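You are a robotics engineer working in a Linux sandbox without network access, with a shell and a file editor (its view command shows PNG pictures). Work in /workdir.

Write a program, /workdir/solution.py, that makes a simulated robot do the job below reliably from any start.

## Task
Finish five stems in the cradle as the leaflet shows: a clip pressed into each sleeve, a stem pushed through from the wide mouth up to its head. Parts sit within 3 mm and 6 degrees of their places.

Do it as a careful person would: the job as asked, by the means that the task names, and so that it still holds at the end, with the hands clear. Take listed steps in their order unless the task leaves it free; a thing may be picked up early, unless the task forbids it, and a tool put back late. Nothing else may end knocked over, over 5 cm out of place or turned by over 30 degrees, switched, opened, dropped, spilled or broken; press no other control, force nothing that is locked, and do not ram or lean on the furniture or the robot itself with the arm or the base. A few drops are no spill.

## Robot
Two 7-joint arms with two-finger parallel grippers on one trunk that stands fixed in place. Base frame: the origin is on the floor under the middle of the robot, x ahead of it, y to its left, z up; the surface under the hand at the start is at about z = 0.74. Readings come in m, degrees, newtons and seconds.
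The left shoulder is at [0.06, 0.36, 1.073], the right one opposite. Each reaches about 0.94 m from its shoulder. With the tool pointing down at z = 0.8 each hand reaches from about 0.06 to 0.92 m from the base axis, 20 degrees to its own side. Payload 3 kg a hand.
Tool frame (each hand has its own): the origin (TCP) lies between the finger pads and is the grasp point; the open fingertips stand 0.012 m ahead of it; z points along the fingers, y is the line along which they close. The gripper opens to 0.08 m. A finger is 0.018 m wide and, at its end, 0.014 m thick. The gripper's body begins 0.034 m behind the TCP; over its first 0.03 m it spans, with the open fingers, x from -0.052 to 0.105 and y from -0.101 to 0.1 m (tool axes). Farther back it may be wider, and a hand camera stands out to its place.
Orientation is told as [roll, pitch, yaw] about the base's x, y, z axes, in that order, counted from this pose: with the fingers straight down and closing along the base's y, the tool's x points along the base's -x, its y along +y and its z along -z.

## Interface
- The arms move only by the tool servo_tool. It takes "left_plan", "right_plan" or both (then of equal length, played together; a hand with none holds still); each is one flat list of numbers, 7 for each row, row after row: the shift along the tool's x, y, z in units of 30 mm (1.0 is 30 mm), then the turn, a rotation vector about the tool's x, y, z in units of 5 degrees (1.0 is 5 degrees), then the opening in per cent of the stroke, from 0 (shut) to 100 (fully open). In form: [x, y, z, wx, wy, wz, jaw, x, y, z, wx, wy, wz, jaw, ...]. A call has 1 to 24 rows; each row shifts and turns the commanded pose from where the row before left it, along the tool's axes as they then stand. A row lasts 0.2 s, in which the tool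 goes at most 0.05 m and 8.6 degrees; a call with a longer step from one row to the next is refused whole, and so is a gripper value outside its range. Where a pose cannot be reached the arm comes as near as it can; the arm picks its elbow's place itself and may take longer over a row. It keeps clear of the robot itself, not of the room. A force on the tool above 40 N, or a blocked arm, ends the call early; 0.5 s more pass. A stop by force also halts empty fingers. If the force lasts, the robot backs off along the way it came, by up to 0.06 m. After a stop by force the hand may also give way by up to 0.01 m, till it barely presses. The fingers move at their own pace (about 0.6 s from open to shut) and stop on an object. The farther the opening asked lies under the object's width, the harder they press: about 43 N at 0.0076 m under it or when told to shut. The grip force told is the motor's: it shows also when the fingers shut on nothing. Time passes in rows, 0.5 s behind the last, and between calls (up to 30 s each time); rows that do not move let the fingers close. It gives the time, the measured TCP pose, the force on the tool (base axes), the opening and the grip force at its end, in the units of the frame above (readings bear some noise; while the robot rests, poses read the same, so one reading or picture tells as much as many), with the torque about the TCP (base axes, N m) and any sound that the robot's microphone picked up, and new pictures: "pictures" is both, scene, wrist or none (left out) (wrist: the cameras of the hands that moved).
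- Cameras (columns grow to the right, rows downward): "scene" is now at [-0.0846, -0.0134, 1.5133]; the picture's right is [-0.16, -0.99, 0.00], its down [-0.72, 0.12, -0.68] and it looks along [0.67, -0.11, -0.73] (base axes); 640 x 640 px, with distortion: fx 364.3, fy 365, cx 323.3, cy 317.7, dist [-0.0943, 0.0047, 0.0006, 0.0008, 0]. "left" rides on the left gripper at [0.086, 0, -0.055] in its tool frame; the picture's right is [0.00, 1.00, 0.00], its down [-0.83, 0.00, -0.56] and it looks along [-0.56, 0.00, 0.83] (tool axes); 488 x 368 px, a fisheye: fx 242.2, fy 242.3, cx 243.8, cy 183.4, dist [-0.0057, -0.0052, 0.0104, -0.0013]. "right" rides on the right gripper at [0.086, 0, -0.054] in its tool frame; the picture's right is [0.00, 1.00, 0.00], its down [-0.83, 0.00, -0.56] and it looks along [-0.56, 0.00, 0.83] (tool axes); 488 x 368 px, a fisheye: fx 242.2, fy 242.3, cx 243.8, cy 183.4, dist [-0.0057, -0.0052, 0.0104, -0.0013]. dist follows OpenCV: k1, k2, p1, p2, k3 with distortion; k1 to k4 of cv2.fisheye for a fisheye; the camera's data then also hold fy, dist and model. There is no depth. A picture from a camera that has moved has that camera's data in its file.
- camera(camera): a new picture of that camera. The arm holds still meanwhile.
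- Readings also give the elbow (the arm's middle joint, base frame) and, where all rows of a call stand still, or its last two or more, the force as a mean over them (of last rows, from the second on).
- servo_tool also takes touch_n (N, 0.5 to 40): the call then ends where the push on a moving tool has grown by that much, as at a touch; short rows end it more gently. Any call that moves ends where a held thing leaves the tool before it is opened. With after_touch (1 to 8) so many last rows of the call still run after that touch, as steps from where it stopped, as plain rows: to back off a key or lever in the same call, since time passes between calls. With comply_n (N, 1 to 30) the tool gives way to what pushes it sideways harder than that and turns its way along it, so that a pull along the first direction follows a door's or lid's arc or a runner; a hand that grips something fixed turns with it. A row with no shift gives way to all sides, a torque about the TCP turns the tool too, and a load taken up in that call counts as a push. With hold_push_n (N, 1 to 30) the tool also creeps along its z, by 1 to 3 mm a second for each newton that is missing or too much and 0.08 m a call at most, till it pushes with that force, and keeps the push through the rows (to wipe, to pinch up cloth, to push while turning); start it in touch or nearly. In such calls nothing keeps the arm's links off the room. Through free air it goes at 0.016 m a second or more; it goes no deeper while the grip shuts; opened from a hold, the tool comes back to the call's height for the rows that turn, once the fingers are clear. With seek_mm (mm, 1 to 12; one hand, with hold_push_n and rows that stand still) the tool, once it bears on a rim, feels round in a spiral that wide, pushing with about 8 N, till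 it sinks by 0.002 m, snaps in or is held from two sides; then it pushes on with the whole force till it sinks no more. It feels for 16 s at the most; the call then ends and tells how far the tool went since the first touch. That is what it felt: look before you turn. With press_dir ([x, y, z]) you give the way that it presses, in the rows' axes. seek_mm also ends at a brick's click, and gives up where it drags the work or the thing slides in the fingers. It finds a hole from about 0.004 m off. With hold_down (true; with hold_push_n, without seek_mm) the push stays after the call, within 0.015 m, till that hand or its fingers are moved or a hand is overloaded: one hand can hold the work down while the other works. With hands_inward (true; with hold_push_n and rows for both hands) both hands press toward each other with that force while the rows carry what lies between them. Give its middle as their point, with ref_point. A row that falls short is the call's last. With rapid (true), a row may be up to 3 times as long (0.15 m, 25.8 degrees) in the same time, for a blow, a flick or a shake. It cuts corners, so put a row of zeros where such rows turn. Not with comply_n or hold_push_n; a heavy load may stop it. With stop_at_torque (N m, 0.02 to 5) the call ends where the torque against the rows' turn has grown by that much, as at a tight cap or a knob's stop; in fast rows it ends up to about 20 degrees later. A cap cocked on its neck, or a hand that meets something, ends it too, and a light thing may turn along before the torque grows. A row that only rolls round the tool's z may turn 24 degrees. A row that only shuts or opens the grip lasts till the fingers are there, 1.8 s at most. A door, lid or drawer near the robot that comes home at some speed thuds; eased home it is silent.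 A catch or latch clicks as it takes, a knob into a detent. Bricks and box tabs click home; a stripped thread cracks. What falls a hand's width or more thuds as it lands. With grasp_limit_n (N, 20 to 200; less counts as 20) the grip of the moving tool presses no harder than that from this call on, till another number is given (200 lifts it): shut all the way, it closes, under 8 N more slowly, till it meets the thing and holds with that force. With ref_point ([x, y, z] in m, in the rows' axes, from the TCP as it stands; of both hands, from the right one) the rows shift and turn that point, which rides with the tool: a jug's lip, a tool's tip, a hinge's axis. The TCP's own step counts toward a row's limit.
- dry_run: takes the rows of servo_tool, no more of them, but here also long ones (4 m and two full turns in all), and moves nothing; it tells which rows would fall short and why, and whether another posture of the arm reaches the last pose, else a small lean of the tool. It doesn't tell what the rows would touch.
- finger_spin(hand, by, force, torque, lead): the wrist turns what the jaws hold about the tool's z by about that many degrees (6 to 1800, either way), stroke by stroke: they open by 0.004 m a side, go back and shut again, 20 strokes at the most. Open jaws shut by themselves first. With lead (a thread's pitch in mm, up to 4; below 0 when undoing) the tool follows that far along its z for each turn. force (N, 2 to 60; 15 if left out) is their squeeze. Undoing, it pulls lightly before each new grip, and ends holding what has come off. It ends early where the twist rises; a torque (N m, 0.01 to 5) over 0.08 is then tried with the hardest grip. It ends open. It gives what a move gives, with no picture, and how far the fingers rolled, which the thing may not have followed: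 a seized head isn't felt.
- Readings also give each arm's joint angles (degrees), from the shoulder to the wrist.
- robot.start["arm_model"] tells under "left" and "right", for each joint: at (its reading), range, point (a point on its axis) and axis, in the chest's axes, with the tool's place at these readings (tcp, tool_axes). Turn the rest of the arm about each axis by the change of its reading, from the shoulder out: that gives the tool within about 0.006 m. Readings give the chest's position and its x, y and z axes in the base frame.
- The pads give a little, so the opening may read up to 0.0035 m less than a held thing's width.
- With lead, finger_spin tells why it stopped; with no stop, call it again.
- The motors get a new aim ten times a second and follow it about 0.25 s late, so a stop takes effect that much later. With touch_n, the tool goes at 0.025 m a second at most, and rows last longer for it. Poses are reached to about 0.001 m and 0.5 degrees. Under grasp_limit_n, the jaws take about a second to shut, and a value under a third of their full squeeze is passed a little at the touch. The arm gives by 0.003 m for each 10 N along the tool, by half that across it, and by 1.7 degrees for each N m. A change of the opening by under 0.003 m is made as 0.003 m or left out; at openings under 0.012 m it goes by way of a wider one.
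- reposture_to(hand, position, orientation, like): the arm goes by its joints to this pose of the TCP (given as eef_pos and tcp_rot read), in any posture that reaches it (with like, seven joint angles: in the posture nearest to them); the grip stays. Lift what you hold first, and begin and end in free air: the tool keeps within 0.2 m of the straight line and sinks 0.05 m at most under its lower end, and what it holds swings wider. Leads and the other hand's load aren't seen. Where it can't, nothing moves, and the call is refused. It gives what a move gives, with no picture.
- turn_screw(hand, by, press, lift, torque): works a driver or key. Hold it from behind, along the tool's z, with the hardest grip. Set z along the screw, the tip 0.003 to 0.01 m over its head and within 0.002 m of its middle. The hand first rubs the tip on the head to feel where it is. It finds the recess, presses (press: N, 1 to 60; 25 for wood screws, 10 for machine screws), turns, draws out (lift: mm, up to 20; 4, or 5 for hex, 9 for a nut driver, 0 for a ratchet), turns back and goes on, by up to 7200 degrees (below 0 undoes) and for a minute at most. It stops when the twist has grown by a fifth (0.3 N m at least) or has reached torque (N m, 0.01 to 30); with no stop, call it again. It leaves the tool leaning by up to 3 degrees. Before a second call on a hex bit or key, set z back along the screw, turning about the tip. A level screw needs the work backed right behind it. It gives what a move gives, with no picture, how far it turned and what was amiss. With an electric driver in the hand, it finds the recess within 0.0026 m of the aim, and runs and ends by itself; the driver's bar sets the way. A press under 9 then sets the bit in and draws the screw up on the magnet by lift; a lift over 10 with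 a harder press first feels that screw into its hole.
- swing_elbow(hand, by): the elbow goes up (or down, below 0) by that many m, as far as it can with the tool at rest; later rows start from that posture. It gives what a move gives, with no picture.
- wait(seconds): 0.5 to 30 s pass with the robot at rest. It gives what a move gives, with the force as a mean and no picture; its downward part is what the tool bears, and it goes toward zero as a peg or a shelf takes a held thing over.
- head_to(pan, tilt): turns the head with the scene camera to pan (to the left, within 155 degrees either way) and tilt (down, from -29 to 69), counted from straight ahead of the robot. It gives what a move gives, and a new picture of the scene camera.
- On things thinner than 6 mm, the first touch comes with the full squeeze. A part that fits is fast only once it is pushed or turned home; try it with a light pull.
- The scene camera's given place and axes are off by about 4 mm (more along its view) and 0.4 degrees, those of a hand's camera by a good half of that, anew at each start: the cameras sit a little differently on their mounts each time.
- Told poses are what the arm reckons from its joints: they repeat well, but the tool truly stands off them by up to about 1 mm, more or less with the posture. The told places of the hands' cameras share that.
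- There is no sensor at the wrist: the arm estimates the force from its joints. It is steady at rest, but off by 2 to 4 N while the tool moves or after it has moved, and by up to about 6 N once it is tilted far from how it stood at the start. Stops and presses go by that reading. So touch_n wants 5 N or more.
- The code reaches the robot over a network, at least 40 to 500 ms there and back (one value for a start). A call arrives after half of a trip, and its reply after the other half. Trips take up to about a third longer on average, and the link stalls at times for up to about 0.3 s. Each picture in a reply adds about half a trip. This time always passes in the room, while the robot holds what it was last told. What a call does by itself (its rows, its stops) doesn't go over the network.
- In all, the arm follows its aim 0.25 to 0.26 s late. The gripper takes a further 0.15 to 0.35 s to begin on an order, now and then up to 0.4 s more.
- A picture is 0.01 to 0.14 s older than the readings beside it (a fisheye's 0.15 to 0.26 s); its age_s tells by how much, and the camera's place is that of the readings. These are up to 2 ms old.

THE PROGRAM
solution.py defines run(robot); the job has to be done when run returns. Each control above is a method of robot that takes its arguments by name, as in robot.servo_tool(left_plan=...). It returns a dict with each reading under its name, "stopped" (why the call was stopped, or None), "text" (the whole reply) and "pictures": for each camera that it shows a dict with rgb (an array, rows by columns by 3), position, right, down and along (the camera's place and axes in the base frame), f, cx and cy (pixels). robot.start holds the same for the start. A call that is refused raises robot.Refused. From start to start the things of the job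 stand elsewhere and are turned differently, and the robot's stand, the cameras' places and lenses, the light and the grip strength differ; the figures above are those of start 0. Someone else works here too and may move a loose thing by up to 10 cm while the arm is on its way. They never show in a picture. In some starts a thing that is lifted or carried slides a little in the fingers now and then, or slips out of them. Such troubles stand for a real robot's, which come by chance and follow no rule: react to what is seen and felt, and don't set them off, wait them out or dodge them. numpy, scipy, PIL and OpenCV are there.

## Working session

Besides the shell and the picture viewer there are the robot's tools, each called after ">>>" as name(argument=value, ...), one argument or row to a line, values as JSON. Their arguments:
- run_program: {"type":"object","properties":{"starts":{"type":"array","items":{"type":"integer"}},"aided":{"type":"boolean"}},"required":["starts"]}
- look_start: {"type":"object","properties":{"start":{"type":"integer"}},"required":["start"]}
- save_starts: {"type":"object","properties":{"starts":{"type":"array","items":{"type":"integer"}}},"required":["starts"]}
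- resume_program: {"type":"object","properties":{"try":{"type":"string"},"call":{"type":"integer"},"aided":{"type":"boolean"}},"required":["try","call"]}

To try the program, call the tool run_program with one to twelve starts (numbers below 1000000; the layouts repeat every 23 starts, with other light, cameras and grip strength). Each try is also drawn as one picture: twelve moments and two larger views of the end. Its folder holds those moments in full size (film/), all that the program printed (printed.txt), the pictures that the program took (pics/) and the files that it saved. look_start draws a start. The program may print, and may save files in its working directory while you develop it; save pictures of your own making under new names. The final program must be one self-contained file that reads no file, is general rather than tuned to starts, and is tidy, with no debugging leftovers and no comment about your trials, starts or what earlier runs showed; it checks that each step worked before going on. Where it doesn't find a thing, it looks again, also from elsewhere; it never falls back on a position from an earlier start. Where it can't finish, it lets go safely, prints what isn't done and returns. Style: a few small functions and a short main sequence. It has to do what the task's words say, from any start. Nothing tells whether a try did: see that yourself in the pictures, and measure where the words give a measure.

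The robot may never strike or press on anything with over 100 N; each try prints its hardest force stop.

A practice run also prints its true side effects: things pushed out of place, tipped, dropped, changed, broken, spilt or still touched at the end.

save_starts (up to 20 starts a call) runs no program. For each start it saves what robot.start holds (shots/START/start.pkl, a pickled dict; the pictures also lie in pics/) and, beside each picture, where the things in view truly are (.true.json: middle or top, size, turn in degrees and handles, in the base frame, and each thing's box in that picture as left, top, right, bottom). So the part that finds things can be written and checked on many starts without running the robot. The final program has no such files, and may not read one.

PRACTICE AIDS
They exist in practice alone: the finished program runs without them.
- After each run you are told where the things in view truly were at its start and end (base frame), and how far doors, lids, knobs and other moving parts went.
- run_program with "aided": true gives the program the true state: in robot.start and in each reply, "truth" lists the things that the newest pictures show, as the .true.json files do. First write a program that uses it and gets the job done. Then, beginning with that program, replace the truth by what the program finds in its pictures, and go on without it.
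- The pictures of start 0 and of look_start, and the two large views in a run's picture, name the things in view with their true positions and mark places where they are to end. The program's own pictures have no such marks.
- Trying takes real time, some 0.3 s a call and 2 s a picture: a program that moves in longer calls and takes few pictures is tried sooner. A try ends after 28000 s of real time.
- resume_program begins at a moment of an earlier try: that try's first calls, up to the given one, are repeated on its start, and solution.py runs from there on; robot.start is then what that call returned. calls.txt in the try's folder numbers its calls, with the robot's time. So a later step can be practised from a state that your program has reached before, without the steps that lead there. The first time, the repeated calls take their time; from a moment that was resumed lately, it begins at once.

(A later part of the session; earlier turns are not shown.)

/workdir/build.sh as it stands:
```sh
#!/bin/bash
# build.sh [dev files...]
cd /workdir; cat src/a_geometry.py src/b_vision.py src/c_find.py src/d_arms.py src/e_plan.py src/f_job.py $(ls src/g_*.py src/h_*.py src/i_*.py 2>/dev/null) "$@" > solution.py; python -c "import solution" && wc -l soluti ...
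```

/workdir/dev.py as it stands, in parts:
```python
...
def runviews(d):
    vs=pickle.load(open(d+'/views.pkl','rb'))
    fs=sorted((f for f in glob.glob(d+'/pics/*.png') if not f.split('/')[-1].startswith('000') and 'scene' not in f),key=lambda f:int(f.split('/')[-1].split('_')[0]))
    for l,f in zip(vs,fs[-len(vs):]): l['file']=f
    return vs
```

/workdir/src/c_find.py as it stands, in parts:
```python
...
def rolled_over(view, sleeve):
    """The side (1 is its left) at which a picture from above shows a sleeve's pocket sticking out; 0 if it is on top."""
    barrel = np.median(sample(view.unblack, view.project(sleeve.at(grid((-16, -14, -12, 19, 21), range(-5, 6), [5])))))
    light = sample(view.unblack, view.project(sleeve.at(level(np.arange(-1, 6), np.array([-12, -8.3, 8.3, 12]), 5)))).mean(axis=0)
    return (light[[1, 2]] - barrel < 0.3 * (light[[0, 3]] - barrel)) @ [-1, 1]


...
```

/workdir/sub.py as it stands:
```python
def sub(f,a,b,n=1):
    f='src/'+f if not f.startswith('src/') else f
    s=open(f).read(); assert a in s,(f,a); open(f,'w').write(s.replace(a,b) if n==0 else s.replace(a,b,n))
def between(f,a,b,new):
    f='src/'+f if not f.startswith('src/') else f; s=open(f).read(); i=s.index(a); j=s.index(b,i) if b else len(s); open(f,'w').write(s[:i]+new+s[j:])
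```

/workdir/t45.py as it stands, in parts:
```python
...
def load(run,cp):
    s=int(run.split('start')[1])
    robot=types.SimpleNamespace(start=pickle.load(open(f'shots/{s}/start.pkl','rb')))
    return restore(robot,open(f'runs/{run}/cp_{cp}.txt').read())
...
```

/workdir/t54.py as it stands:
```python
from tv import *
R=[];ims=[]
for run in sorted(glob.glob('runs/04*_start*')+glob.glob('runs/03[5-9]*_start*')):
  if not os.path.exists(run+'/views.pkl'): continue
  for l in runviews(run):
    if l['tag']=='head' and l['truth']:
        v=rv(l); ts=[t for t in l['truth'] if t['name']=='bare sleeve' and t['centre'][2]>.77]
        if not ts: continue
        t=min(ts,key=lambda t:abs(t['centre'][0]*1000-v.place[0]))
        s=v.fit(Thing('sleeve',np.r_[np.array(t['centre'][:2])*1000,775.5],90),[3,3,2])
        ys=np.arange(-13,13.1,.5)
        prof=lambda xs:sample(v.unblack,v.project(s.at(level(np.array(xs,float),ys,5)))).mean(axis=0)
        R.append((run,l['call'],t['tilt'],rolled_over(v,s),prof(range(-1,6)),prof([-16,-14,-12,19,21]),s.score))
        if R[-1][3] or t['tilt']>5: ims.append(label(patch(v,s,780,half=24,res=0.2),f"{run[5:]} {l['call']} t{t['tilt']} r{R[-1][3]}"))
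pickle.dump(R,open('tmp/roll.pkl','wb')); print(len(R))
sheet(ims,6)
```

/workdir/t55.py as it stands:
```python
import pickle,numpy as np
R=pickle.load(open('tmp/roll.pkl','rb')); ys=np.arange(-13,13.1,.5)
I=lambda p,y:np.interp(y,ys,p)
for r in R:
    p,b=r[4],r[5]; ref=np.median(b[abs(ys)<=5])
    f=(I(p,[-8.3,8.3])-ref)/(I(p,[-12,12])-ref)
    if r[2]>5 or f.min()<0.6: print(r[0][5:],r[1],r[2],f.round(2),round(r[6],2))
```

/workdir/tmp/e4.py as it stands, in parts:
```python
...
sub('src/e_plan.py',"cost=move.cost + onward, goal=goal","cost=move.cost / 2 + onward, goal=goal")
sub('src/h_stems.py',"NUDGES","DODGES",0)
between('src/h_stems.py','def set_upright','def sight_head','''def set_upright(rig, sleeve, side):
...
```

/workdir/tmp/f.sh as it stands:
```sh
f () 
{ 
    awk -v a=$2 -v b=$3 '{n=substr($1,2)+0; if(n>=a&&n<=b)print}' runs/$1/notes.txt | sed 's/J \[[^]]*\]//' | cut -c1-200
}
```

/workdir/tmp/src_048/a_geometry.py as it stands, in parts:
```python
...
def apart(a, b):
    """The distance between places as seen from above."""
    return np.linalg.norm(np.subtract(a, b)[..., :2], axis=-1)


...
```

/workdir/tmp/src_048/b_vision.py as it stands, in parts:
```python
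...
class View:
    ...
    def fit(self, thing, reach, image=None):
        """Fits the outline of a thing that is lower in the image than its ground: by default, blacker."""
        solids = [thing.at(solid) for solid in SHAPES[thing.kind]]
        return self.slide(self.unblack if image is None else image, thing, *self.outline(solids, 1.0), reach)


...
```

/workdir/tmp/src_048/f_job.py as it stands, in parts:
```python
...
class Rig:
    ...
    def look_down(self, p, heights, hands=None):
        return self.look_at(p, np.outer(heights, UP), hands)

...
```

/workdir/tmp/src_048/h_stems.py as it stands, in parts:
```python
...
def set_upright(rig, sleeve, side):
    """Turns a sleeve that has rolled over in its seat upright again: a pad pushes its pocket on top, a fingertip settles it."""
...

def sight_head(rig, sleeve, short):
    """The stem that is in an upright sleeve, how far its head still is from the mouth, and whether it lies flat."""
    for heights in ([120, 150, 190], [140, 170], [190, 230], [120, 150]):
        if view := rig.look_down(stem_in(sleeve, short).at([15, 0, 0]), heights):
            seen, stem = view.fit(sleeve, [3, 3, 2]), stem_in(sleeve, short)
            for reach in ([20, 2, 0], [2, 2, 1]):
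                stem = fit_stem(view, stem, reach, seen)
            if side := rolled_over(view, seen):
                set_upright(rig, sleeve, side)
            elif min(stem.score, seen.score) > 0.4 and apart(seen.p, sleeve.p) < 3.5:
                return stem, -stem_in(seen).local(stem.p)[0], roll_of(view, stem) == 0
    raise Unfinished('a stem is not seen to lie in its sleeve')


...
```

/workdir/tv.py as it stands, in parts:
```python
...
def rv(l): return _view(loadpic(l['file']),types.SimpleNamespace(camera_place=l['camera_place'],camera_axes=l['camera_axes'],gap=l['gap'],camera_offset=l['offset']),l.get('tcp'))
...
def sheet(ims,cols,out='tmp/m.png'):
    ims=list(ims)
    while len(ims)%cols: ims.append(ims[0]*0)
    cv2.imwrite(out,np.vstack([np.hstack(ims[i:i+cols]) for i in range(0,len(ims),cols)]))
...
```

>>> run_program(
  starts=[15,5,1,3],
  aided=true,
)

```text
start 15: the program ran to its end; ended at 1497 s after 804 calls; force stops 0; side effects: none; picture: runs/048_start15/film.png
truly, at the start (base frame, m): bare sleeve middle [0.592, 0.403, 0.748], turned -137.0 degrees; bare stem middle [0.844, -0.102, 0.755], turned 4.0 degrees; bare sleeve middle [0.851, 0.349, 0.748], turned 78.0 degrees; bare stem middle [0.844, -0.138, 0.755], turned 2.0 degrees; bare sleeve middle [0.583, 0.29, 0.748], turned 33.0 degrees; bare stem middle [0.845, -0.174, 0.755], turned 1.0 degrees; bare sleeve middle [0.699, 0.315, 0.748], turned -174.0 degrees; bare stem middle [0.845, -0.21, 0.755], turned 0.0 degrees; bare sleeve middle [0.724, 0.43, 0.748], turned 88.0 degrees; bare stem middle [0.845, -0.246, 0.755], turned -2.0 degrees; tied white cord middle [0.68, -0.152, 0.745]; tied white cord middle [0.681, -0.12, 0.745]; tied white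 cord middle [0.679, -0.187, 0.745]; tied white cord middle [0.679, -0.222, 0.744]; tied white cord middle [0.679, -0.255, 0.744]; clip bar middle [0.597, 0.133, 0.746], turned -90.0 degrees
truly, at the end (base frame, m): bare sleeve middle [0.815, 0.084, 0.776], turned 90.0 degrees; bare stem middle [0.86, 0.135, 0.774], turned 90.0 degrees; bare sleeve middle [0.77, 0.084, 0.776], turned 90.0 degrees; bare stem middle [0.77, 0.135, 0.774], turned 90.0 degrees; bare sleeve middle [0.725, 0.084, 0.776], turned 90.0 degrees; bare stem middle [0.725, 0.135, 0.774], turned 90.0 degrees; bare sleeve middle [0.86, 0.084, 0.776], turned 90.0 degrees; bare stem middle [0.815, 0.135, 0.774], turned 90.0 degrees; bare sleeve middle [0.68, 0.084, 0.776], turned 90.0 degrees; bare stem middle [0.679, 0.135, 0.774], turned 90.0 degrees; roller clip middle [0.77, 0.086, 0.784], turned 90.0 degrees; roller clip middle [0.86, 0.086, 0.784], turned 91.0 degrees; roller clip middle [0.68, 0.086, 0.784], turned 90.0 degrees; roller clip middle [0.725, 0.086, 0.784], turned 91.0 degrees; roller clip middle [0.815, 0.086, 0.784], turned 90.0 degrees; flat brown box right lid wing middle [0.615, 0.65, 0.741], turned to 0.0 degrees (shut 90.0, open 0.0)
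truly, parts that move: flat brown box right lid wing turns from 90 (shut) to 0 (open) degrees: 0 at the start, 0 to 0 on the way, 0 at the end; white tip turns from 0 (shut) to 90 (open) degrees: -5 at the start, -27.4 to 5.7 on the way, 4.8 at the end; flat brown box lid flap turns from 90 (shut) to 0 (open) degrees: 0 at the start, 0 to 0 on the way, 0 at the end; white tip turns from 0 (shut) to 90 (open) degrees: 4 at the start, 4 to 4 on the way, 4 at the end; white tip turns from 0 (shut) to 90 (open) degrees: -7 at the start, -7 to -7 on the way, -7 at the end; flat brown box lid turns from 90 (shut) to 0 (open) degrees: 0 at the start, 0 to 0 on the way, 0 at the end
[238] ## MISHAP in press_clip
[390] ## MISHAP in press_clip
[804] ## real 1608

start 5: the program ran to its end; ended at 1530 s after 846 calls; force stops 0; side effects: none; picture: runs/048_start5/film.png
truly, at the start (base frame, m): bare sleeve middle [0.719, 0.22, 0.748], turned -178.0 degrees; bare stem middle [0.666, -0.157, 0.755], turned 2.0 degrees; bare sleeve middle [0.874, 0.272, 0.748], turned -33.0 degrees; bare stem middle [0.666, -0.193, 0.755], turned 0.0 degrees; bare sleeve middle [0.703, 0.283, 0.748], turned 90.0 degrees; bare stem middle [0.665, -0.229, 0.755], turned -1.0 degrees; bare sleeve middle [0.583, 0.27, 0.748], turned -74.0 degrees; bare stem middle [0.665, -0.265, 0.755], turned -2.0 degrees; bare sleeve middle [0.783, 0.323, 0.748], turned 39.0 degrees; bare stem middle [0.665, -0.3, 0.755], turned -4.0 degrees; roller clip middle [0.658, 0.263, 0.742], turned 169.0 degrees; roller clip middle [0.629, 0.289, 0.742], turned 110.0 degrees; roller clip middle [0.644, 0.205, 0.742], turned -33.0 degrees; stem rest middle [0.679, -0.229, 0.746], turned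 -91.0 degrees; tied white cord middle [0.514, -0.169, 0.722]; tied white cord middle [0.515, -0.2, 0.72]
truly, at the end (base frame, m): bare sleeve middle [0.86, 0.034, 0.776], turned 90.0 degrees; bare stem middle [0.815, 0.085, 0.774], turned 90.0 degrees; bare sleeve middle [0.77, 0.034, 0.776], turned 91.0 degrees; bare stem middle [0.724, 0.085, 0.774], turned 91.0 degrees; bare sleeve middle [0.815, 0.034, 0.776], turned 90.0 degrees; bare stem middle [0.86, 0.085, 0.774], turned 90.0 degrees; bare sleeve middle [0.725, 0.034, 0.776], turned 91.0 degrees; bare stem middle [0.769, 0.085, 0.774], turned 91.0 degrees; bare sleeve middle [0.68, 0.034, 0.776], turned 90.0 degrees; bare stem middle [0.68, 0.085, 0.774], turned 90.0 degrees; roller clip middle [0.68, 0.036, 0.784], turned 91.0 degrees; roller clip middle [0.815, 0.036, 0.784], turned 90.0 degrees; roller clip middle [0.86, 0.036, 0.784], turned 89.0 degrees; roller clip middle [0.725, 0.036, 0.784], turned 92.0 degrees; roller clip middle [0.77, 0.036, 0.785], turned 91.0 degrees; flat brown box right lid wing middle [0.614, 0.601, 0.741], turned to 0.0 degrees (shut 90.0, open 0.0)
truly, parts that move: flat brown box right lid wing turns from 90 (shut) to 0 (open) degrees: 0 at the start, 0 to 0 on the way, 0 at the end; white tip turns from 0 (shut) to 90 (open) degrees: 8 at the start, 8 to 8 on the way, 8 at the end; white tip turns from 0 (shut) to 90 (open) degrees: -5 at the start, -5 to -5 on the way, -5 at the end; white tip turns from 0 (shut) to 90 (open) degrees: 3 at the start, 3 to 3 on the way, 3 at the end; white tip turns from 0 (shut) to 90 (open) degrees: -7 at the start, -7 to -7 on the way, -7 at the end; white tip turns from 0 (shut) to 90 (open) degrees: 4 at the start, 4 to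 4 on the way, 4 at the end; flat brown box right back ear turns from 90 (shut) to 0 (open) degrees: 0 at the start, 0 to 0 on the way, 0 at the end; flat brown box lid flap turns from 90 (shut) to 0 (open) degrees: 0 at the start, 0 to 0 on the way, 0 at the end
[549] ## set_upright  14s
[846] ## real 1725

start 1: the program ran to its end; ended at 1304 s after 752 calls; force stops 0; side effects: none; picture: runs/048_start1/film.png
truly, at the start (base frame, m): bare sleeve middle [0.703, 0.214, 0.748], turned -141.0 degrees; bare stem middle [0.747, -0.2, 0.755], turned -2.0 degrees; bare sleeve middle [0.74, 0.365, 0.748], turned -48.0 degrees; bare stem middle [0.744, -0.235, 0.755], turned -4.0 degrees; bare sleeve middle [0.85, 0.322, 0.748], turned -2.0 degrees; bare stem middle [0.741, -0.271, 0.755], turned -5.0 degrees; bare sleeve middle [0.589, 0.257, 0.748], turned -165.0 degrees; bare stem middle [0.738, -0.307, 0.755], turned -6.0 degrees; bare sleeve middle [0.823, 0.198, 0.748], turned -94.0 degrees; bare stem middle [0.735, -0.342, 0.755], turned -8.0 degrees; roller clip middle [0.594, 0.156, 0.742], turned 160.0 degrees; roller clip middle [0.629, -0.125, 0.742], turned 143.0 degrees; tied white cord middle [0.579, -0.234, 0.745]; tied white cord middle [0.575, -0.269, 0.745]; tied white cord middle [0.583, -0.202, 0.745]; tied white cord middle [0.571, -0.304, 0.744]
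truly, at the end (base frame, m): bare sleeve middle [0.77, -0.016, 0.776], turned 91.0 degrees; bare stem middle [0.681, 0.035, 0.774], turned 90.0 degrees; bare sleeve middle [0.815, -0.016, 0.776], turned 90.0 degrees; bare stem middle [0.814, 0.035, 0.774], turned 91.0 degrees; bare sleeve middle [0.68, -0.016, 0.776], turned 90.0 degrees; bare stem middle [0.769, 0.034, 0.774], turned 91.0 degrees; bare sleeve middle [0.86, -0.016, 0.776], turned 90.0 degrees; bare stem middle [0.86, 0.035, 0.774], turned 89.0 degrees; bare sleeve middle [0.725, -0.016, 0.776], turned 90.0 degrees; bare stem middle [0.724, 0.035, 0.774], turned 91.0 degrees; roller clip middle [0.815, -0.014, 0.784], turned 91.0 degrees; roller clip middle [0.86, -0.014, 0.784], turned 90.0 degrees; roller clip middle [0.725, -0.014, 0.784], turned 91.0 degrees; roller clip middle [0.77, -0.014, 0.784], turned 91.0 degrees; roller clip middle [0.68, -0.014, 0.784], turned 90.0 degrees; flat brown box right lid wing middle [0.614, 0.551, 0.741], turned to 0.0 degrees (shut 90.0, open 0.0)
truly, parts that move: flat brown box right lid wing turns from 90 (shut) to 0 (open) degrees: 0 at the start, 0 to 0 on the way, 0 at the end; flat brown box right back ear turns from 90 (shut) to 0 (open) degrees: 0 at the start, 0 to 0 on the way, 0 at the end; white tip turns from 0 (shut) to 90 (open) degrees: 8 at the start, 8 to 8 on the way, 8 at the end; white tip turns from 0 (shut) to 90 (open) degrees: -5 at the start, -5 to -5 on the way, -5 at the end; white tip turns from 0 (shut) to 90 (open) degrees: 3 at the start, 3 to 3 on the way, 3 at the end; white tip turns from 0 (shut) to 90 (open) degrees: 4 at the start, 4 to 4 on the way, 4 at the end; white tip turns from 0 (shut) to 90 (open) degrees: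 -7 at the start, -7 to -7 on the way, -7 at the end; white tip turns from 0 (shut) to 90 (open) degrees: 4 at the start, -27.3 to 10.6 on the way, -4.5 at the end
[145] ## MISHAP in seat_sleeve
[752] ## real 1473

start 3: the program ran to its end; ended at 1393 s after 706 calls; force stops 0; side effects: none; picture: runs/048_start3/film.png
truly, at the start (base frame, m): bare sleeve middle [0.741, 0.37, 0.748], turned -170.0 degrees; bare stem middle [0.741, -0.073, 0.755], turned -9.0 degrees; bare sleeve middle [0.606, 0.259, 0.748], turned 20.0 degrees; bare stem middle [0.733, -0.108, 0.755], turned -11.0 degrees; bare sleeve middle [0.669, 0.428, 0.748], turned -99.0 degrees; bare stem middle [0.726, -0.143, 0.755], turned -12.0 degrees; bare sleeve middle [0.652, 0.321, 0.748], turned 165.0 degrees; bare stem middle [0.719, -0.178, 0.755], turned -13.0 degrees; bare sleeve middle [0.79, 0.259, 0.748], turned 165.0 degrees; bare stem middle [0.712, -0.213, 0.755], turned -15.0 degrees; tied white cord middle [0.57, -0.086, 0.745]; tied white cord middle [0.562, -0.121, 0.744]; tied white cord middle [0.577, -0.055, 0.745]; tied white cord middle [0.554, -0.155, 0.743]; tied white cord middle [0.547, -0.186, 0.742]; clip bar middle [0.597, 0.083, 0.746], turned -90.0 degrees
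truly, at the end (base frame, m): bare sleeve middle [0.77, 0.034, 0.776], turned 90.0 degrees; bare stem middle [0.86, 0.085, 0.774], turned 90.0 degrees; bare sleeve middle [0.68, 0.034, 0.776], turned 91.0 degrees; bare stem middle [0.724, 0.085, 0.774], turned 91.0 degrees; bare sleeve middle [0.725, 0.034, 0.776], turned 91.0 degrees; bare stem middle [0.77, 0.085, 0.774], turned 90.0 degrees; bare sleeve middle [0.86, 0.034, 0.776], turned 90.0 degrees; bare stem middle [0.68, 0.084, 0.774], turned 90.0 degrees; bare sleeve middle [0.815, 0.034, 0.776], turned 90.0 degrees; bare stem middle [0.816, 0.085, 0.774], turned 89.0 degrees; roller clip middle [0.68, 0.036, 0.784], turned 90.0 degrees; roller clip middle [0.815, 0.036, 0.784], turned 90.0 degrees; roller clip middle [0.86, 0.036, 0.784], turned 89.0 degrees; roller clip middle [0.725, 0.036, 0.785], turned 91.0 degrees; roller clip middle [0.77, 0.036, 0.784], turned 90.0 degrees; flat brown box right lid wing middle [0.614, 0.601, 0.741], turned to 0.0 degrees (shut 90.0, open 0.0)
truly, parts that move: flat brown box right lid wing turns from 90 (shut) to 0 (open) degrees: 0 at the start, 0 to 0 on the way, 0 at the end; white tip turns from 0 (shut) to 90 (open) degrees: -5 at the start, -29.9 to 5.2 on the way, -5.8 at the end; white tip turns from 0 (shut) to 90 (open) degrees: -5 at the start, -5 to -5 on the way, -5 at the end; white tip turns from 0 (shut) to 90 (open) degrees: 8 at the start, 8 to 8 on the way, 8 at the end; white tip turns from 0 (shut) to 90 (open) degrees: 3 at the start, 3 to 3 on the way, 3 at the end; white tip turns from 0 (shut) to 90 (open) degrees: -7 at the start, -7 to -7 on the way, -7 at the end; white tip turns from 0 (shut) to 90 (open) degrees: 4 at the start,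 4 to 4 on the way, 4 at the end; flat brown box lid flap turns from 90 (shut) to 0 (open) degrees: 0 at the start, 0 to 0 on the way, 0 at the end
[503] ## set_upright  15s
[706] ## real 1511
```

```bash
cd /workdir; for s in 15 5 1 3; do echo == $s; grep "## END" runs/048_start$s/notes.txt | grep -o " t[0-9]*" | tr -d '\n'; echo; done; . tmp/f.sh; f 048_start5 525 556; echo; f 048_start3 480 510
```

```text
== 15
 t0 t0 t0 t0 t0 t0 t0 t0 t0 t0 t0 t0 t0 t0 t0
== 5
 t0 t0 t0 t0 t0 t0 t0 t0 t0 t0 t0 t0 t0 t0 t0
== 1
 t0 t0 t0 t0 t0 t0 t0 t0 t0 t0 t0 t0 t0 t0 t0
== 3
 t0 t0 t0 t0 t0 t0 t0 t0 t0 t0 t0 t0 t0 t0 t0
[525] r 24 [ 857.6 -201.8  781. ] [-18.6  -6.9  92.8] F [ 1.4 -1.1  1.2] gap 10.8  {'touch_n': 7} stopped in row 5 (right hand): the force on the tool changed by as much as was asked; the commanded po
[526] r 3 [ 856.  -205.4  786. ] [-18.6  -6.9  92.8] F [ 0.9 -0.3 -0.3] gap 10.8    
[527] r 24 [ 857.5 -201.5  786.2] [-18.6  -6.8  92.8] F [ 0.7 -1.2 -0.7] gap 10.8  {'touch_n': 7} stopped in row 6 (right hand): the force on the tool changed by as much as was asked; the commanded po
[528] r 3 [ 857.5 -205.   783.4] [-18.6  -6.9  92.9] F [ 0.4  1.2 -0.3] gap 10.8    
[529] r 24 [ 857.3 -152.5  783. ] [-18.6  -6.9  92.9] F [-0.5 -0.6 -0.8] gap 10.8  {'touch_n': 7}  
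[530] r 11 [ 857.  -127.8  782.4] [-18.6  -6.9  92.8] F [ 0.8 -1.7 -1.4] gap 10.8  {'touch_n': 7}  
[530] ## feed True [40.6 -0.1 -1.6] 40s
[530] ## enter True 50s
[531] r 4 [ 857.4 -127.8  784.3] [-18.6  -6.9  92.8] F [ 0.8 -0.4 -0.9] gap 10.8    
[532] l 2 [863.9  46.1 821.7] [ -0.2  30.3 164.9] F [ 0.   0.9 -0.7] gap 0.0    
[533] l 21 [ 480.2  539.7 1020.9] [   0.1    0.1 -147.1] F [ 0.2  0.3 -0.6] gap 0.0    
[533] ## thread head [-112.1    0.1   -0.2] 93s
[534] r 1 [857.  -89.9 782.5] [-18.6  -6.9  92.8] F [ 0.7 -1.5 -0.7] gap 10.8  {'touch_n': 7}  
[535] r 9 [857.7 -72.6 783.3] [-18.6  -6.9  92.9] F [ 0.2 -2.2 -0.6] gap 10.8  {'touch_n': 7}  
[535] ## push_on head [-56.9  -0.4  -1.2] 6s
[536] r 1 [857.5 -72.6 783.2] [-18.6  -6.9  92.9] F [ 0.2 -2.2 -0.6] gap 16.9    
[537] r 4 [849.8 -75.9 805.9] [-18.6  -6.9  92.8] F [ 0.2 -0.4 -2.1] gap 16.9    
[538] r 12 [803.5 -24.2 816.7] [  0.1  19.9 149.8] F [ 2.3 -0.5 -1. ] gap 79.6    
[539] r 1 [803.3 -24.7 810.8] [  0.1  19.8 149.8] F [ 1.7  0.2 -0.2] gap 79.6  {'touch_n': 8}  
[540] r 2 [803.2 -24.9 810.3] [  0.1  19.8 149.8] F [ 1.5  0.  -0.4] gap 79.6    
[542] r 20 [ 479.3 -539.6 1019.1] [ -0.2  -0.2 146.9] F [ 0.9  0.3 -0.3] gap 79.6    
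[543] l 21 [864.2  43.7 816.9] [  0.1  30.  165.1] F [-0.5  0.2  0.5] gap 0.0    
[544] l 1 [864.2  43.4 812. ] [  0.1  30.1 165.2] F [-0.1 -0.2  0.1] gap 0.0  {'touch_n': 6}  
[545] l 2 [864.   44.5 811.8] [  0.1  30.1 165.2] F [-0.1 -0.2  0. ] gap 0.0    
[546] l 1 [864.2  44.7 802.1] [  0.1  30.1 165.2] F [-0.3  0.   0.2] gap 0.0  {'touch_n': 6}  
[547] l 3 [864.7  44.8 800.7] [  0.1  30.2 165.2] F [-1.1  0.8  4.3] gap 0.0    
[547] ## steady [864.7  44.8 800.7] [-194.8   30.     0. ] 9s
[548] l 10 [865.1  44.6 800.9] [  0.1  30.2 165.2] F [-0.3  1.3  3.7] gap 0.0    
[549] l 2 [864.6  45.2 818.3] [  0.1  30.1 165.2] F [ 0.3  1.7 -0.5] gap 0.0    
[549] ## set_upright  14s
[550] l 6 [800.5 -41.3 835.6] [  0.2  20.  165. ] F [-0.6  1.5  0.2] gap 79.6    
[551] l 2 [800.5 -41.3 835.7] [  0.2  20.  165. ] F [-0.7  1.5  0.2] gap 79.6    
[552] ## sight_head short 58.7 flat True mid [860.9  28.1 775.5] 89.8 s0.54 true [860.  27. 774.] y90.0 t0 z[0.77, 0.778] sleeve [860.  33. 776.] y90.0 t0 z[0.767, 0.784] 22s
[553] l 22 [ 479.8  540.  1021.1] [   0.     0.1 -147. ] F [-0.1  1.1  0.9] gap 79.6    
[554] r 20 [843.6 -92.5 815.6] [ -0.2  34.7 179.7] F [-0.7  0.1 -2.1] gap 0.0    
[555] r 2 [844.8 -93.  815.8] [ -0.2  34.7 179.7] F [-0.5  0.2 -2. ] gap 0.0    
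[556] r 1 [844.6 -93.3 789.3] [ -0.2  34.7 179.7] F [-0.2  0.4 -0.1] gap 0.0  {'touch_n': 6}  

[480] r 3 [ 817.7 -205.9  784.9] [-4.  -7.2 91.2] F [ 1.9  1.  -0.2] gap 10.7    
[481] r 24 [ 817.6 -154.7  783.6] [-4.  -7.2 91.3] F [ 1.3 -0.5 -0.9] gap 10.7  {'touch_n': 7}  
[482] r 12 [ 816.8 -130.   782.8] [-3.9 -7.2 91.2] F [ 1.7 -0.5 -0.1] gap 10.7  {'touch_n': 7}  
[482] ## feed True [38.7 -1.8 -1.2] 21s
[482] ## enter True 32s
[483] r 5 [ 814.8 -129.5  785.3] [-4.  -7.2 91.2] F [ 2.4  0.  -0.5] gap 10.7    
[484] l 2 [818.3  30.7 821.4] [ -0.2 -15.1 -59.9] F [-0.3  1.  -0.7] gap 0.0    
[485] l 20 [ 479.5  540.  1020.1] [ -0.2   0.1 -60.1] F [-0.9  0.   0.7] gap 0.0    
[485] ## thread head [-112.8   -0.4    0.5] 74s
[486] r 2 [814.1 -76.  782.1] [-3.9 -7.2 91.2] F [ 2.5 -1.7  0.1] gap 10.7  {'touch_n': 7}  
[487] r 2 [814.1 -75.7 783.3] [-4.  -7.2 91.2] F [ 2.5 -0.9 -0.8] gap 10.7    
[488] r 9 [814.2 -58.8 783.5] [-4.  -7.2 91.2] F [ 2.5 -0.1  0.3] gap 10.7  {'touch_n': 7}  
[488] ## push_on head [-42.1   0.3  -1.3] 9s
[489] r 1 [814.3 -58.8 783.4] [-4.  -7.2 91.2] F [ 2.5 -0.1  0.2] gap 16.7    
[490] r 4 [812.3 -61.3 807.9] [-4.  -7.2 91.2] F [ 3.   0.9 -0.4] gap 16.7    
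[491] r 10 [767.5  -0.1 814.5] [  0.2  20.  135.2] F [0.8 0.1 1.2] gap 80.1    
[492] r 1 [767.4  -0.4 811.7] [  0.2  20.  135.1] F [0.3 0.5 2.4] gap 80.1  {'touch_n': 8}  
[493] r 2 [767.4  -0.6 811.8] [  0.2  20.  135.1] F [0.4 0.6 2.5] gap 80.1    
[495] r 21 [ 478.  -540.6 1019.2] [  0.    0.  134.8] F [2.4 0.7 0. ] gap 80.1    
[496] l 21 [816.9  29.6 815. ] [  0.  -14.6 -60.1] F [0.2 0.2 0.6] gap 0.0    
[497] l 2 [817.9  31.1 815. ] [  0.  -14.6 -60.1] F [-0.2  0.5  0.2] gap 0.0    
[498] l 1 [817.9  31.  810.5] [  0.  -14.6 -60.1] F [0.7 0.7 0.7] gap 0.0  {'touch_n': 6}  
[499] l 1 [817.4  31.  801.9] [  0.1 -14.6 -60.1] F [0.1 1.2 0.9] gap 0.0  {'touch_n': 6}  
[500] l 2 [817.6  30.  801.5] [  0.  -14.6 -60.1] F [0.3 1.4 1.1] gap 0.0    
[501] l 3 [818.4  29.9 801. ] [  0.1 -14.7 -60.1] F [0.4 1.  5.5] gap 0.0    
[501] ## steady [818.4  29.9 801. ] [-60.1 -15.    0. ] 11s
[502] l 10 [818.8  29.7 801. ] [  0.2 -14.7 -60.1] F [0.6 1.3 6.1] gap 0.0    
[503] l 2 [817.   29.9 817. ] [  0.  -14.6 -60.1] F [-1.5 -0.8  0.6] gap 0.0    
[503] ## set_upright  15s
[504] l 18 [751.9 -59.6 831.8] [  -0.3   20.1 -165.2] F [-1.   1.   0.3] gap 79.7    
[505] l 2 [752.1 -59.5 832. ] [  -0.3   20.1 -165.1] F [-1.   1.   0.3] gap 79.7    
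[506] ## sight_head short 44.2 flat True mid [815.5  43.  775.5] 90.6 s0.65 true [814.  42. 774.] y91.0 t0 z[0.77, 0.778] sleeve [814.  34. 776.] y90.0 t0 z[0.767, 0.784] 26s
[507] l 22 [ 478.6  538.9 1021.5] [   0.1    0.1 -146.7] F [ 1.1  0.  -0.8] gap 79.7    
[508] r 20 [798.7 -78.6 815.3] [   0.2   35.  -179. ] F [2.1 0.1 1.3] gap 0.0    
[509] r 2 [799.6 -79.1 814. ] [   0.2   35.  -179. ] F [1.9 0.2 2.6] gap 0.0    
[510] r 2 [800.3 -78.8 814.5] [   0.2   35.  -179. ] F [1.9 0.5 2.1] gap 0.0    
```

View /workdir/runs/048_start15/film.png

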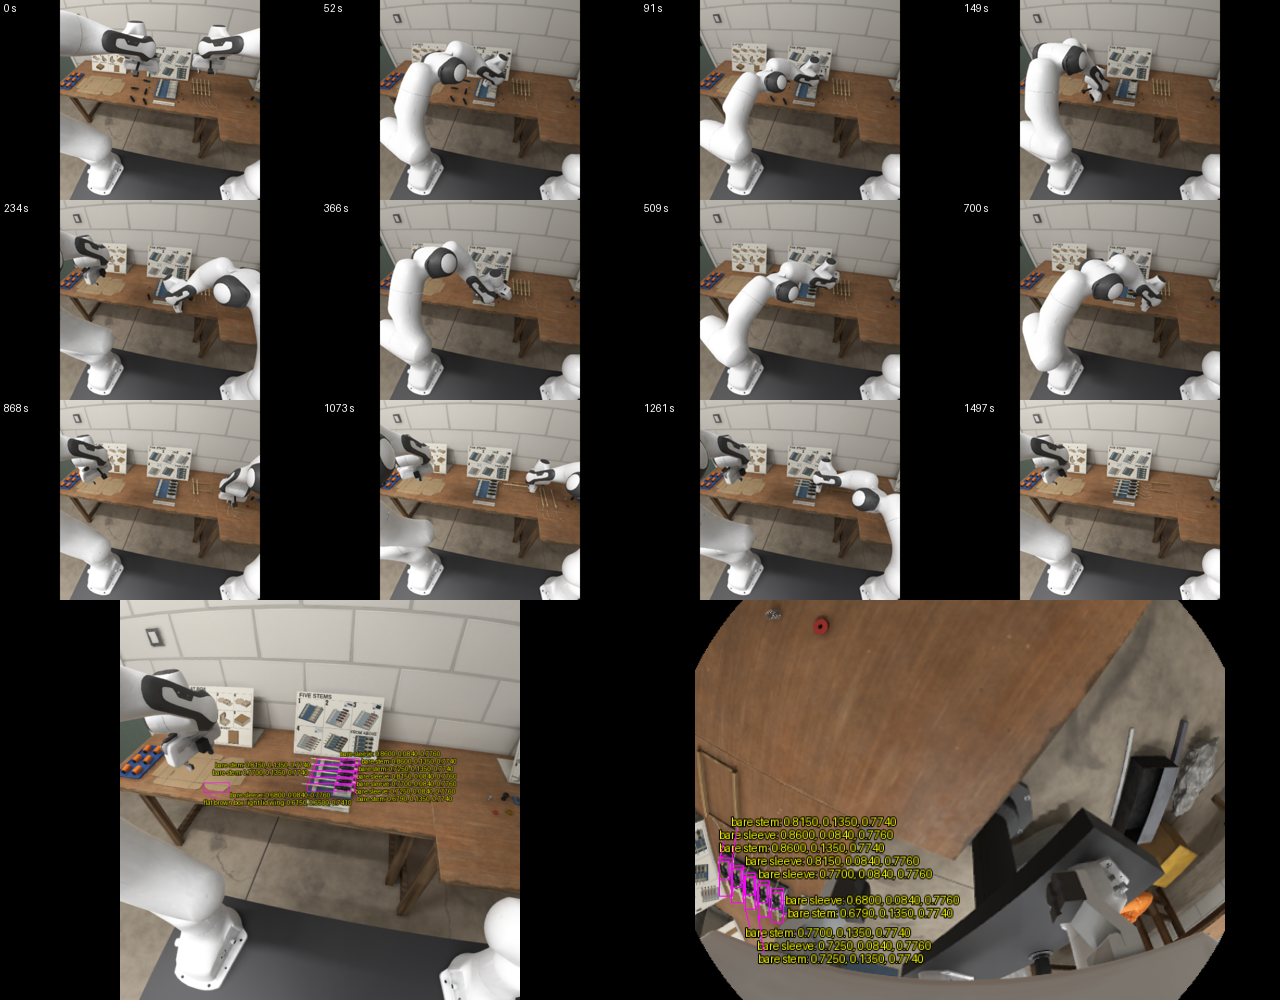

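```bash
cd /workdir && sed -i "s#glob.glob('runs/04\*_start\*')+glob.glob('runs/03\[5-9\]\*_start\*')#glob.glob('runs/0[4-9]*_start*')+glob.glob('runs/03[5-9]*_start*')#; s/if R\[-1\]\[3\] or t\['tilt'\]>5:/if run>'runs\/048' and (R[-1][3] or t['tilt']>5):/" t54.py && python t54.py && python t55.py | tail -12; ls tmp/*.png pics | head -40; . tmp/f.sh; grep "##" runs/048_start1/notes.txt | awk '{n=substr($1,2)+0; if(n>=120&&n<=175)print}' | cut -c1-170
```

```text
88
048_start15 632 0 [0.45 0.72] 0.53
048_start15 746 0 [0.58 0.94] 0.54
048_start3 408 0 [0.46 0.73] 0.58
048_start3 420 0 [0.57 0.95] 0.62
048_start3 494 0 [0.07 0.73] 0.57
048_start3 567 0 [0.53 0.96] 0.62
048_start3 643 0 [0.47 0.97] 0.59
048_start5 541 0 [0.29 0.45] 0.57
048_start5 552 0 [0.52 0.73] 0.52
048_start5 659 0 [0.16 0.76] 0.6
048_start5 670 0 [0.51 0.92] 0.62
048_start5 785 0 [0.51 0.96] 0.57
tmp/a.png
tmp/all0.png
tmp/all1.png
tmp/b.png
tmp/c.png
tmp/cases.png
tmp/m.png
tmp/m2.png

pics:
[125] ## take True gap 67.7 15s
[128] ## in_hand sleeve [723.3 -17.1 804.9] 90 s0.64 err [-0.7 -1.1 -0.1] -0 shift [-0.   0.1  0. ] 0s
[135] ## seat_sleeve [np.float64(-17.2)]sleeve [723.9 -17.  775.5] 90 s0.53 err [-1.1 -0.  -0.5] 0 true [725. -17. 776.] 67s
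[138] ## inspect sleeve [851.2 321.5 747.9] -2 s0.61 err [ 1.2 -0.5 -0.1] 0 left 4s
[138] ## plan 2.8 left [180.  15.   0.] o28 -> sleeve [650.  202.8 747.9] 90 0s
[144] ## take True gap 18.5 9s
[145] ## MISHAP in seat_sleeve
[156] ## check_sleeves [[0.0, -0.3], [-0.4, 0.2], [-0.3, -0.1], [0.1, 0.8], None] 5s
[156] ## recover  15s
[159] ## inspect sleeve [691.8 227.9 747.9] 47 s0.64 err [-0.2 -0.1 -0.1] -0 left 4s
[159] ## plan 0.6 left [-90.  25.  -0.] o80 -> sleeve [650.  202.8 747.9] 90 0s
[169] ## take True gap 67.7 13s
```

View /workdir/tmp/m.png

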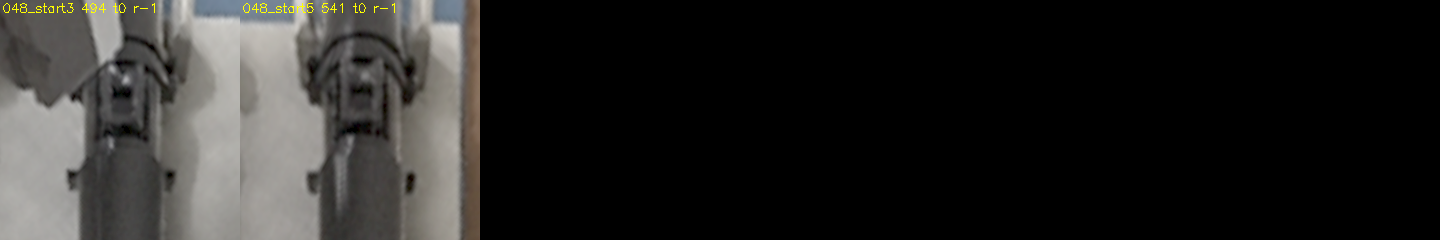

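```bash
cd /workdir && cat > tmp/e5.py <<'EOF'
from sub import *
sub('src/h_stems.py','''def sight_head(''','''def found_upright(rig, sleeve):
    """Looks at a sleeve from straight above, and sets it upright if it is not."""
    view = rig.look_down(sleeve.p, [120, 150, 190])
    side = view and rolled_over(view, view.fit(sleeve, [3, 3, 2]))
    if side:
        set_upright(rig, sleeve, side)
    return not side


def sight_head(''')
sub('src/h_stems.py','''            if side := rolled_over(view, seen):
                set_upright(rig, sleeve, side)
            elif min(stem.score, seen.score) > 0.4 and apart(seen.p, sleeve.p) < 3.5:
''','''            upright = not rolled_over(view, seen) or found_upright(rig, sleeve)
            if upright and min(stem.score, seen.score) > 0.4 and apart(seen.p, sleeve.p) < 3.5:
''')
EOF
PYTHONPATH=. python tmp/e5.py; cat > t56.py <<'EOF'
from tv import *
best=[]
for l in runviews('runs/048_start15')[:12]:
    v=rv(l); best.append(v.picture['rgb'][...,::-1])
ims=[cv2.resize(b,None,fx=1,fy=1) for b in best[:9]]
sheet(ims,3)
EOF
ls runs/00*/pics | head -30; ls -la tmp/*.png
```

```text
runs/002_start1/pics:
000_left.json
000_left.png
000_right.json
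000_right.png
000_scene.json
000_scene.png

runs/004_start0/pics:
000_left.json
000_left.png
000_right.json
000_right.png
000_scene.json
000_scene.png
003_left.json
003_left.png
006_left.json
006_left.png
008_left.json
008_left.png
011_left.json
011_left.png
013_left.json
013_left.png
015_left.json
015_left.png
018_left.json
018_left.png
020_left.json
-rw-r--r-- 1 agent agent  369349 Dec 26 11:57 tmp/a.png
-rw-r--r-- 1 agent agent 2396538 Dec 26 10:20 tmp/all0.png
-rw-r--r-- 1 agent agent 2215503 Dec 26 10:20 tmp/all1.png
-rw-r--r-- 1 agent agent  700007 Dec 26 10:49 tmp/b.png
-rw-r--r-- 1 agent agent 1394725 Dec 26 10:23 tmp/c.png
-rw-r--r-- 1 agent agent 1514007 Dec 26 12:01 tmp/cases.png
-rw-r--r-- 1 agent agent  160047 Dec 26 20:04 tmp/m.png
-rw-r--r-- 1 agent agent  527318 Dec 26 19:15 tmp/m2.png
```

```bash
cd /workdir && cat > t56.py <<'EOF'
from tv import *
# leaflet plane: foot x~900, leaning back; pick the view that sees it best
best=None
for run in sorted(glob.glob('runs/00*_start*')):
  for f in glob.glob(run+'/pics/*_left.json')+glob.glob(run+'/pics/*_right.json'):
    pic=json.load(open(f)); 
    if 'position' not in pic: continue
    p=np.array(pic['position'])*1000; a=np.array(pic['along'])
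    if a[0]>0.55: print(f,p,a)
EOF
python t56.py | head
```

```text
runs/002_start1/pics/000_left.json [ 555.4  234.1 1065. ] [ 0.6  0.  -0.8]
runs/002_start1/pics/000_right.json [ 519.9 -248.1 1124.7] [ 0.6  0.  -0.8]
runs/004_start0/pics/043_left.json [500.5 115.1 834.9] [ 0.6 -0.  -0.8]
runs/004_start0/pics/000_left.json [ 551.3  136.7 1149.9] [ 0.6  0.  -0.8]
runs/004_start0/pics/003_left.json [ 613.6    0.  1054. ] [ 0.6  0.  -0.8]
runs/004_start0/pics/028_left.json [621.6 245.7 820. ] [ 0.6  0.  -0.8]
runs/004_start0/pics/006_left.json [720.2   0.1 971.8] [ 0.8 -0.  -0.6]
runs/004_start0/pics/013_left.json [ 673.9    0.4 1004. ] [ 0.6  0.  -0.8]
runs/004_start0/pics/008_left.json [721.   90.9 952.2] [ 0.8 -0.  -0.6]
runs/004_start0/pics/023_left.json [613.8  60.7 864.1] [ 0.6  0.  -0.8]
```

```bash
cd /workdir && python -c "
import cv2
a=cv2.imread('runs/004_start0/pics/006_left.png'); print(a.shape); cv2.imwrite('tmp/m.png',cv2.resize(a[0:230,100:440],None,fx=3.2,fy=3.2,interpolation=cv2.INTER_CUBIC))"
```

```text
(368, 488, 3)
```

View /workdir/tmp/m.png

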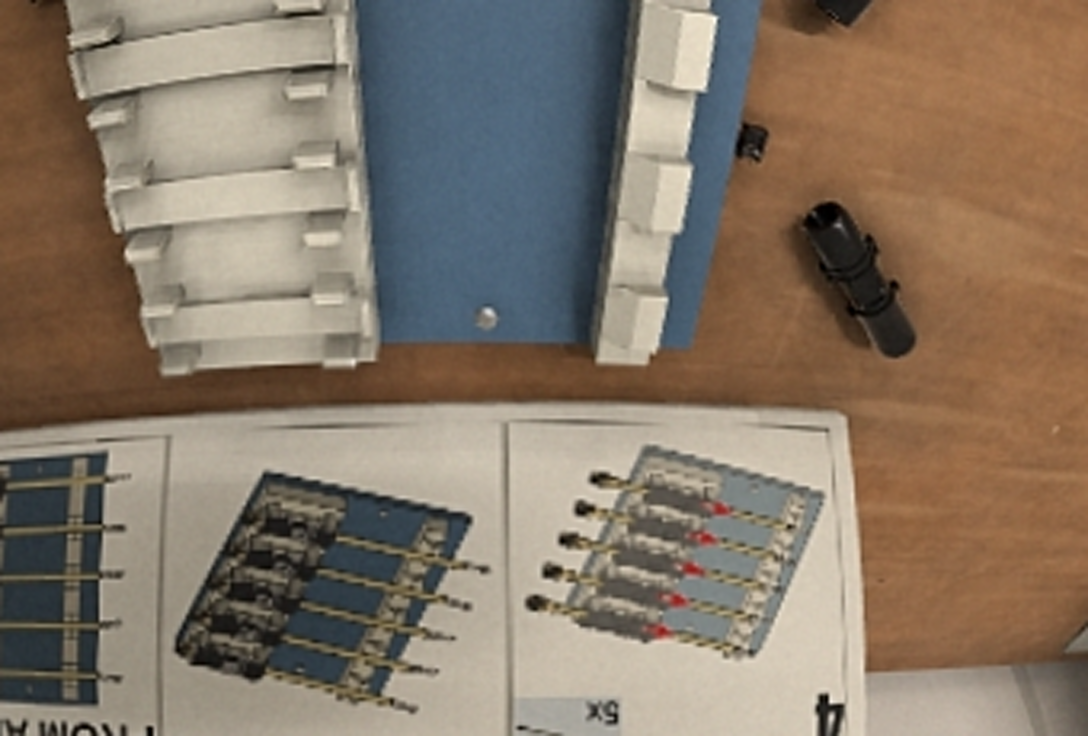

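```bash
cd /workdir && ./build.sh src/z_dev.py
```

```text
1758 solution.py
```

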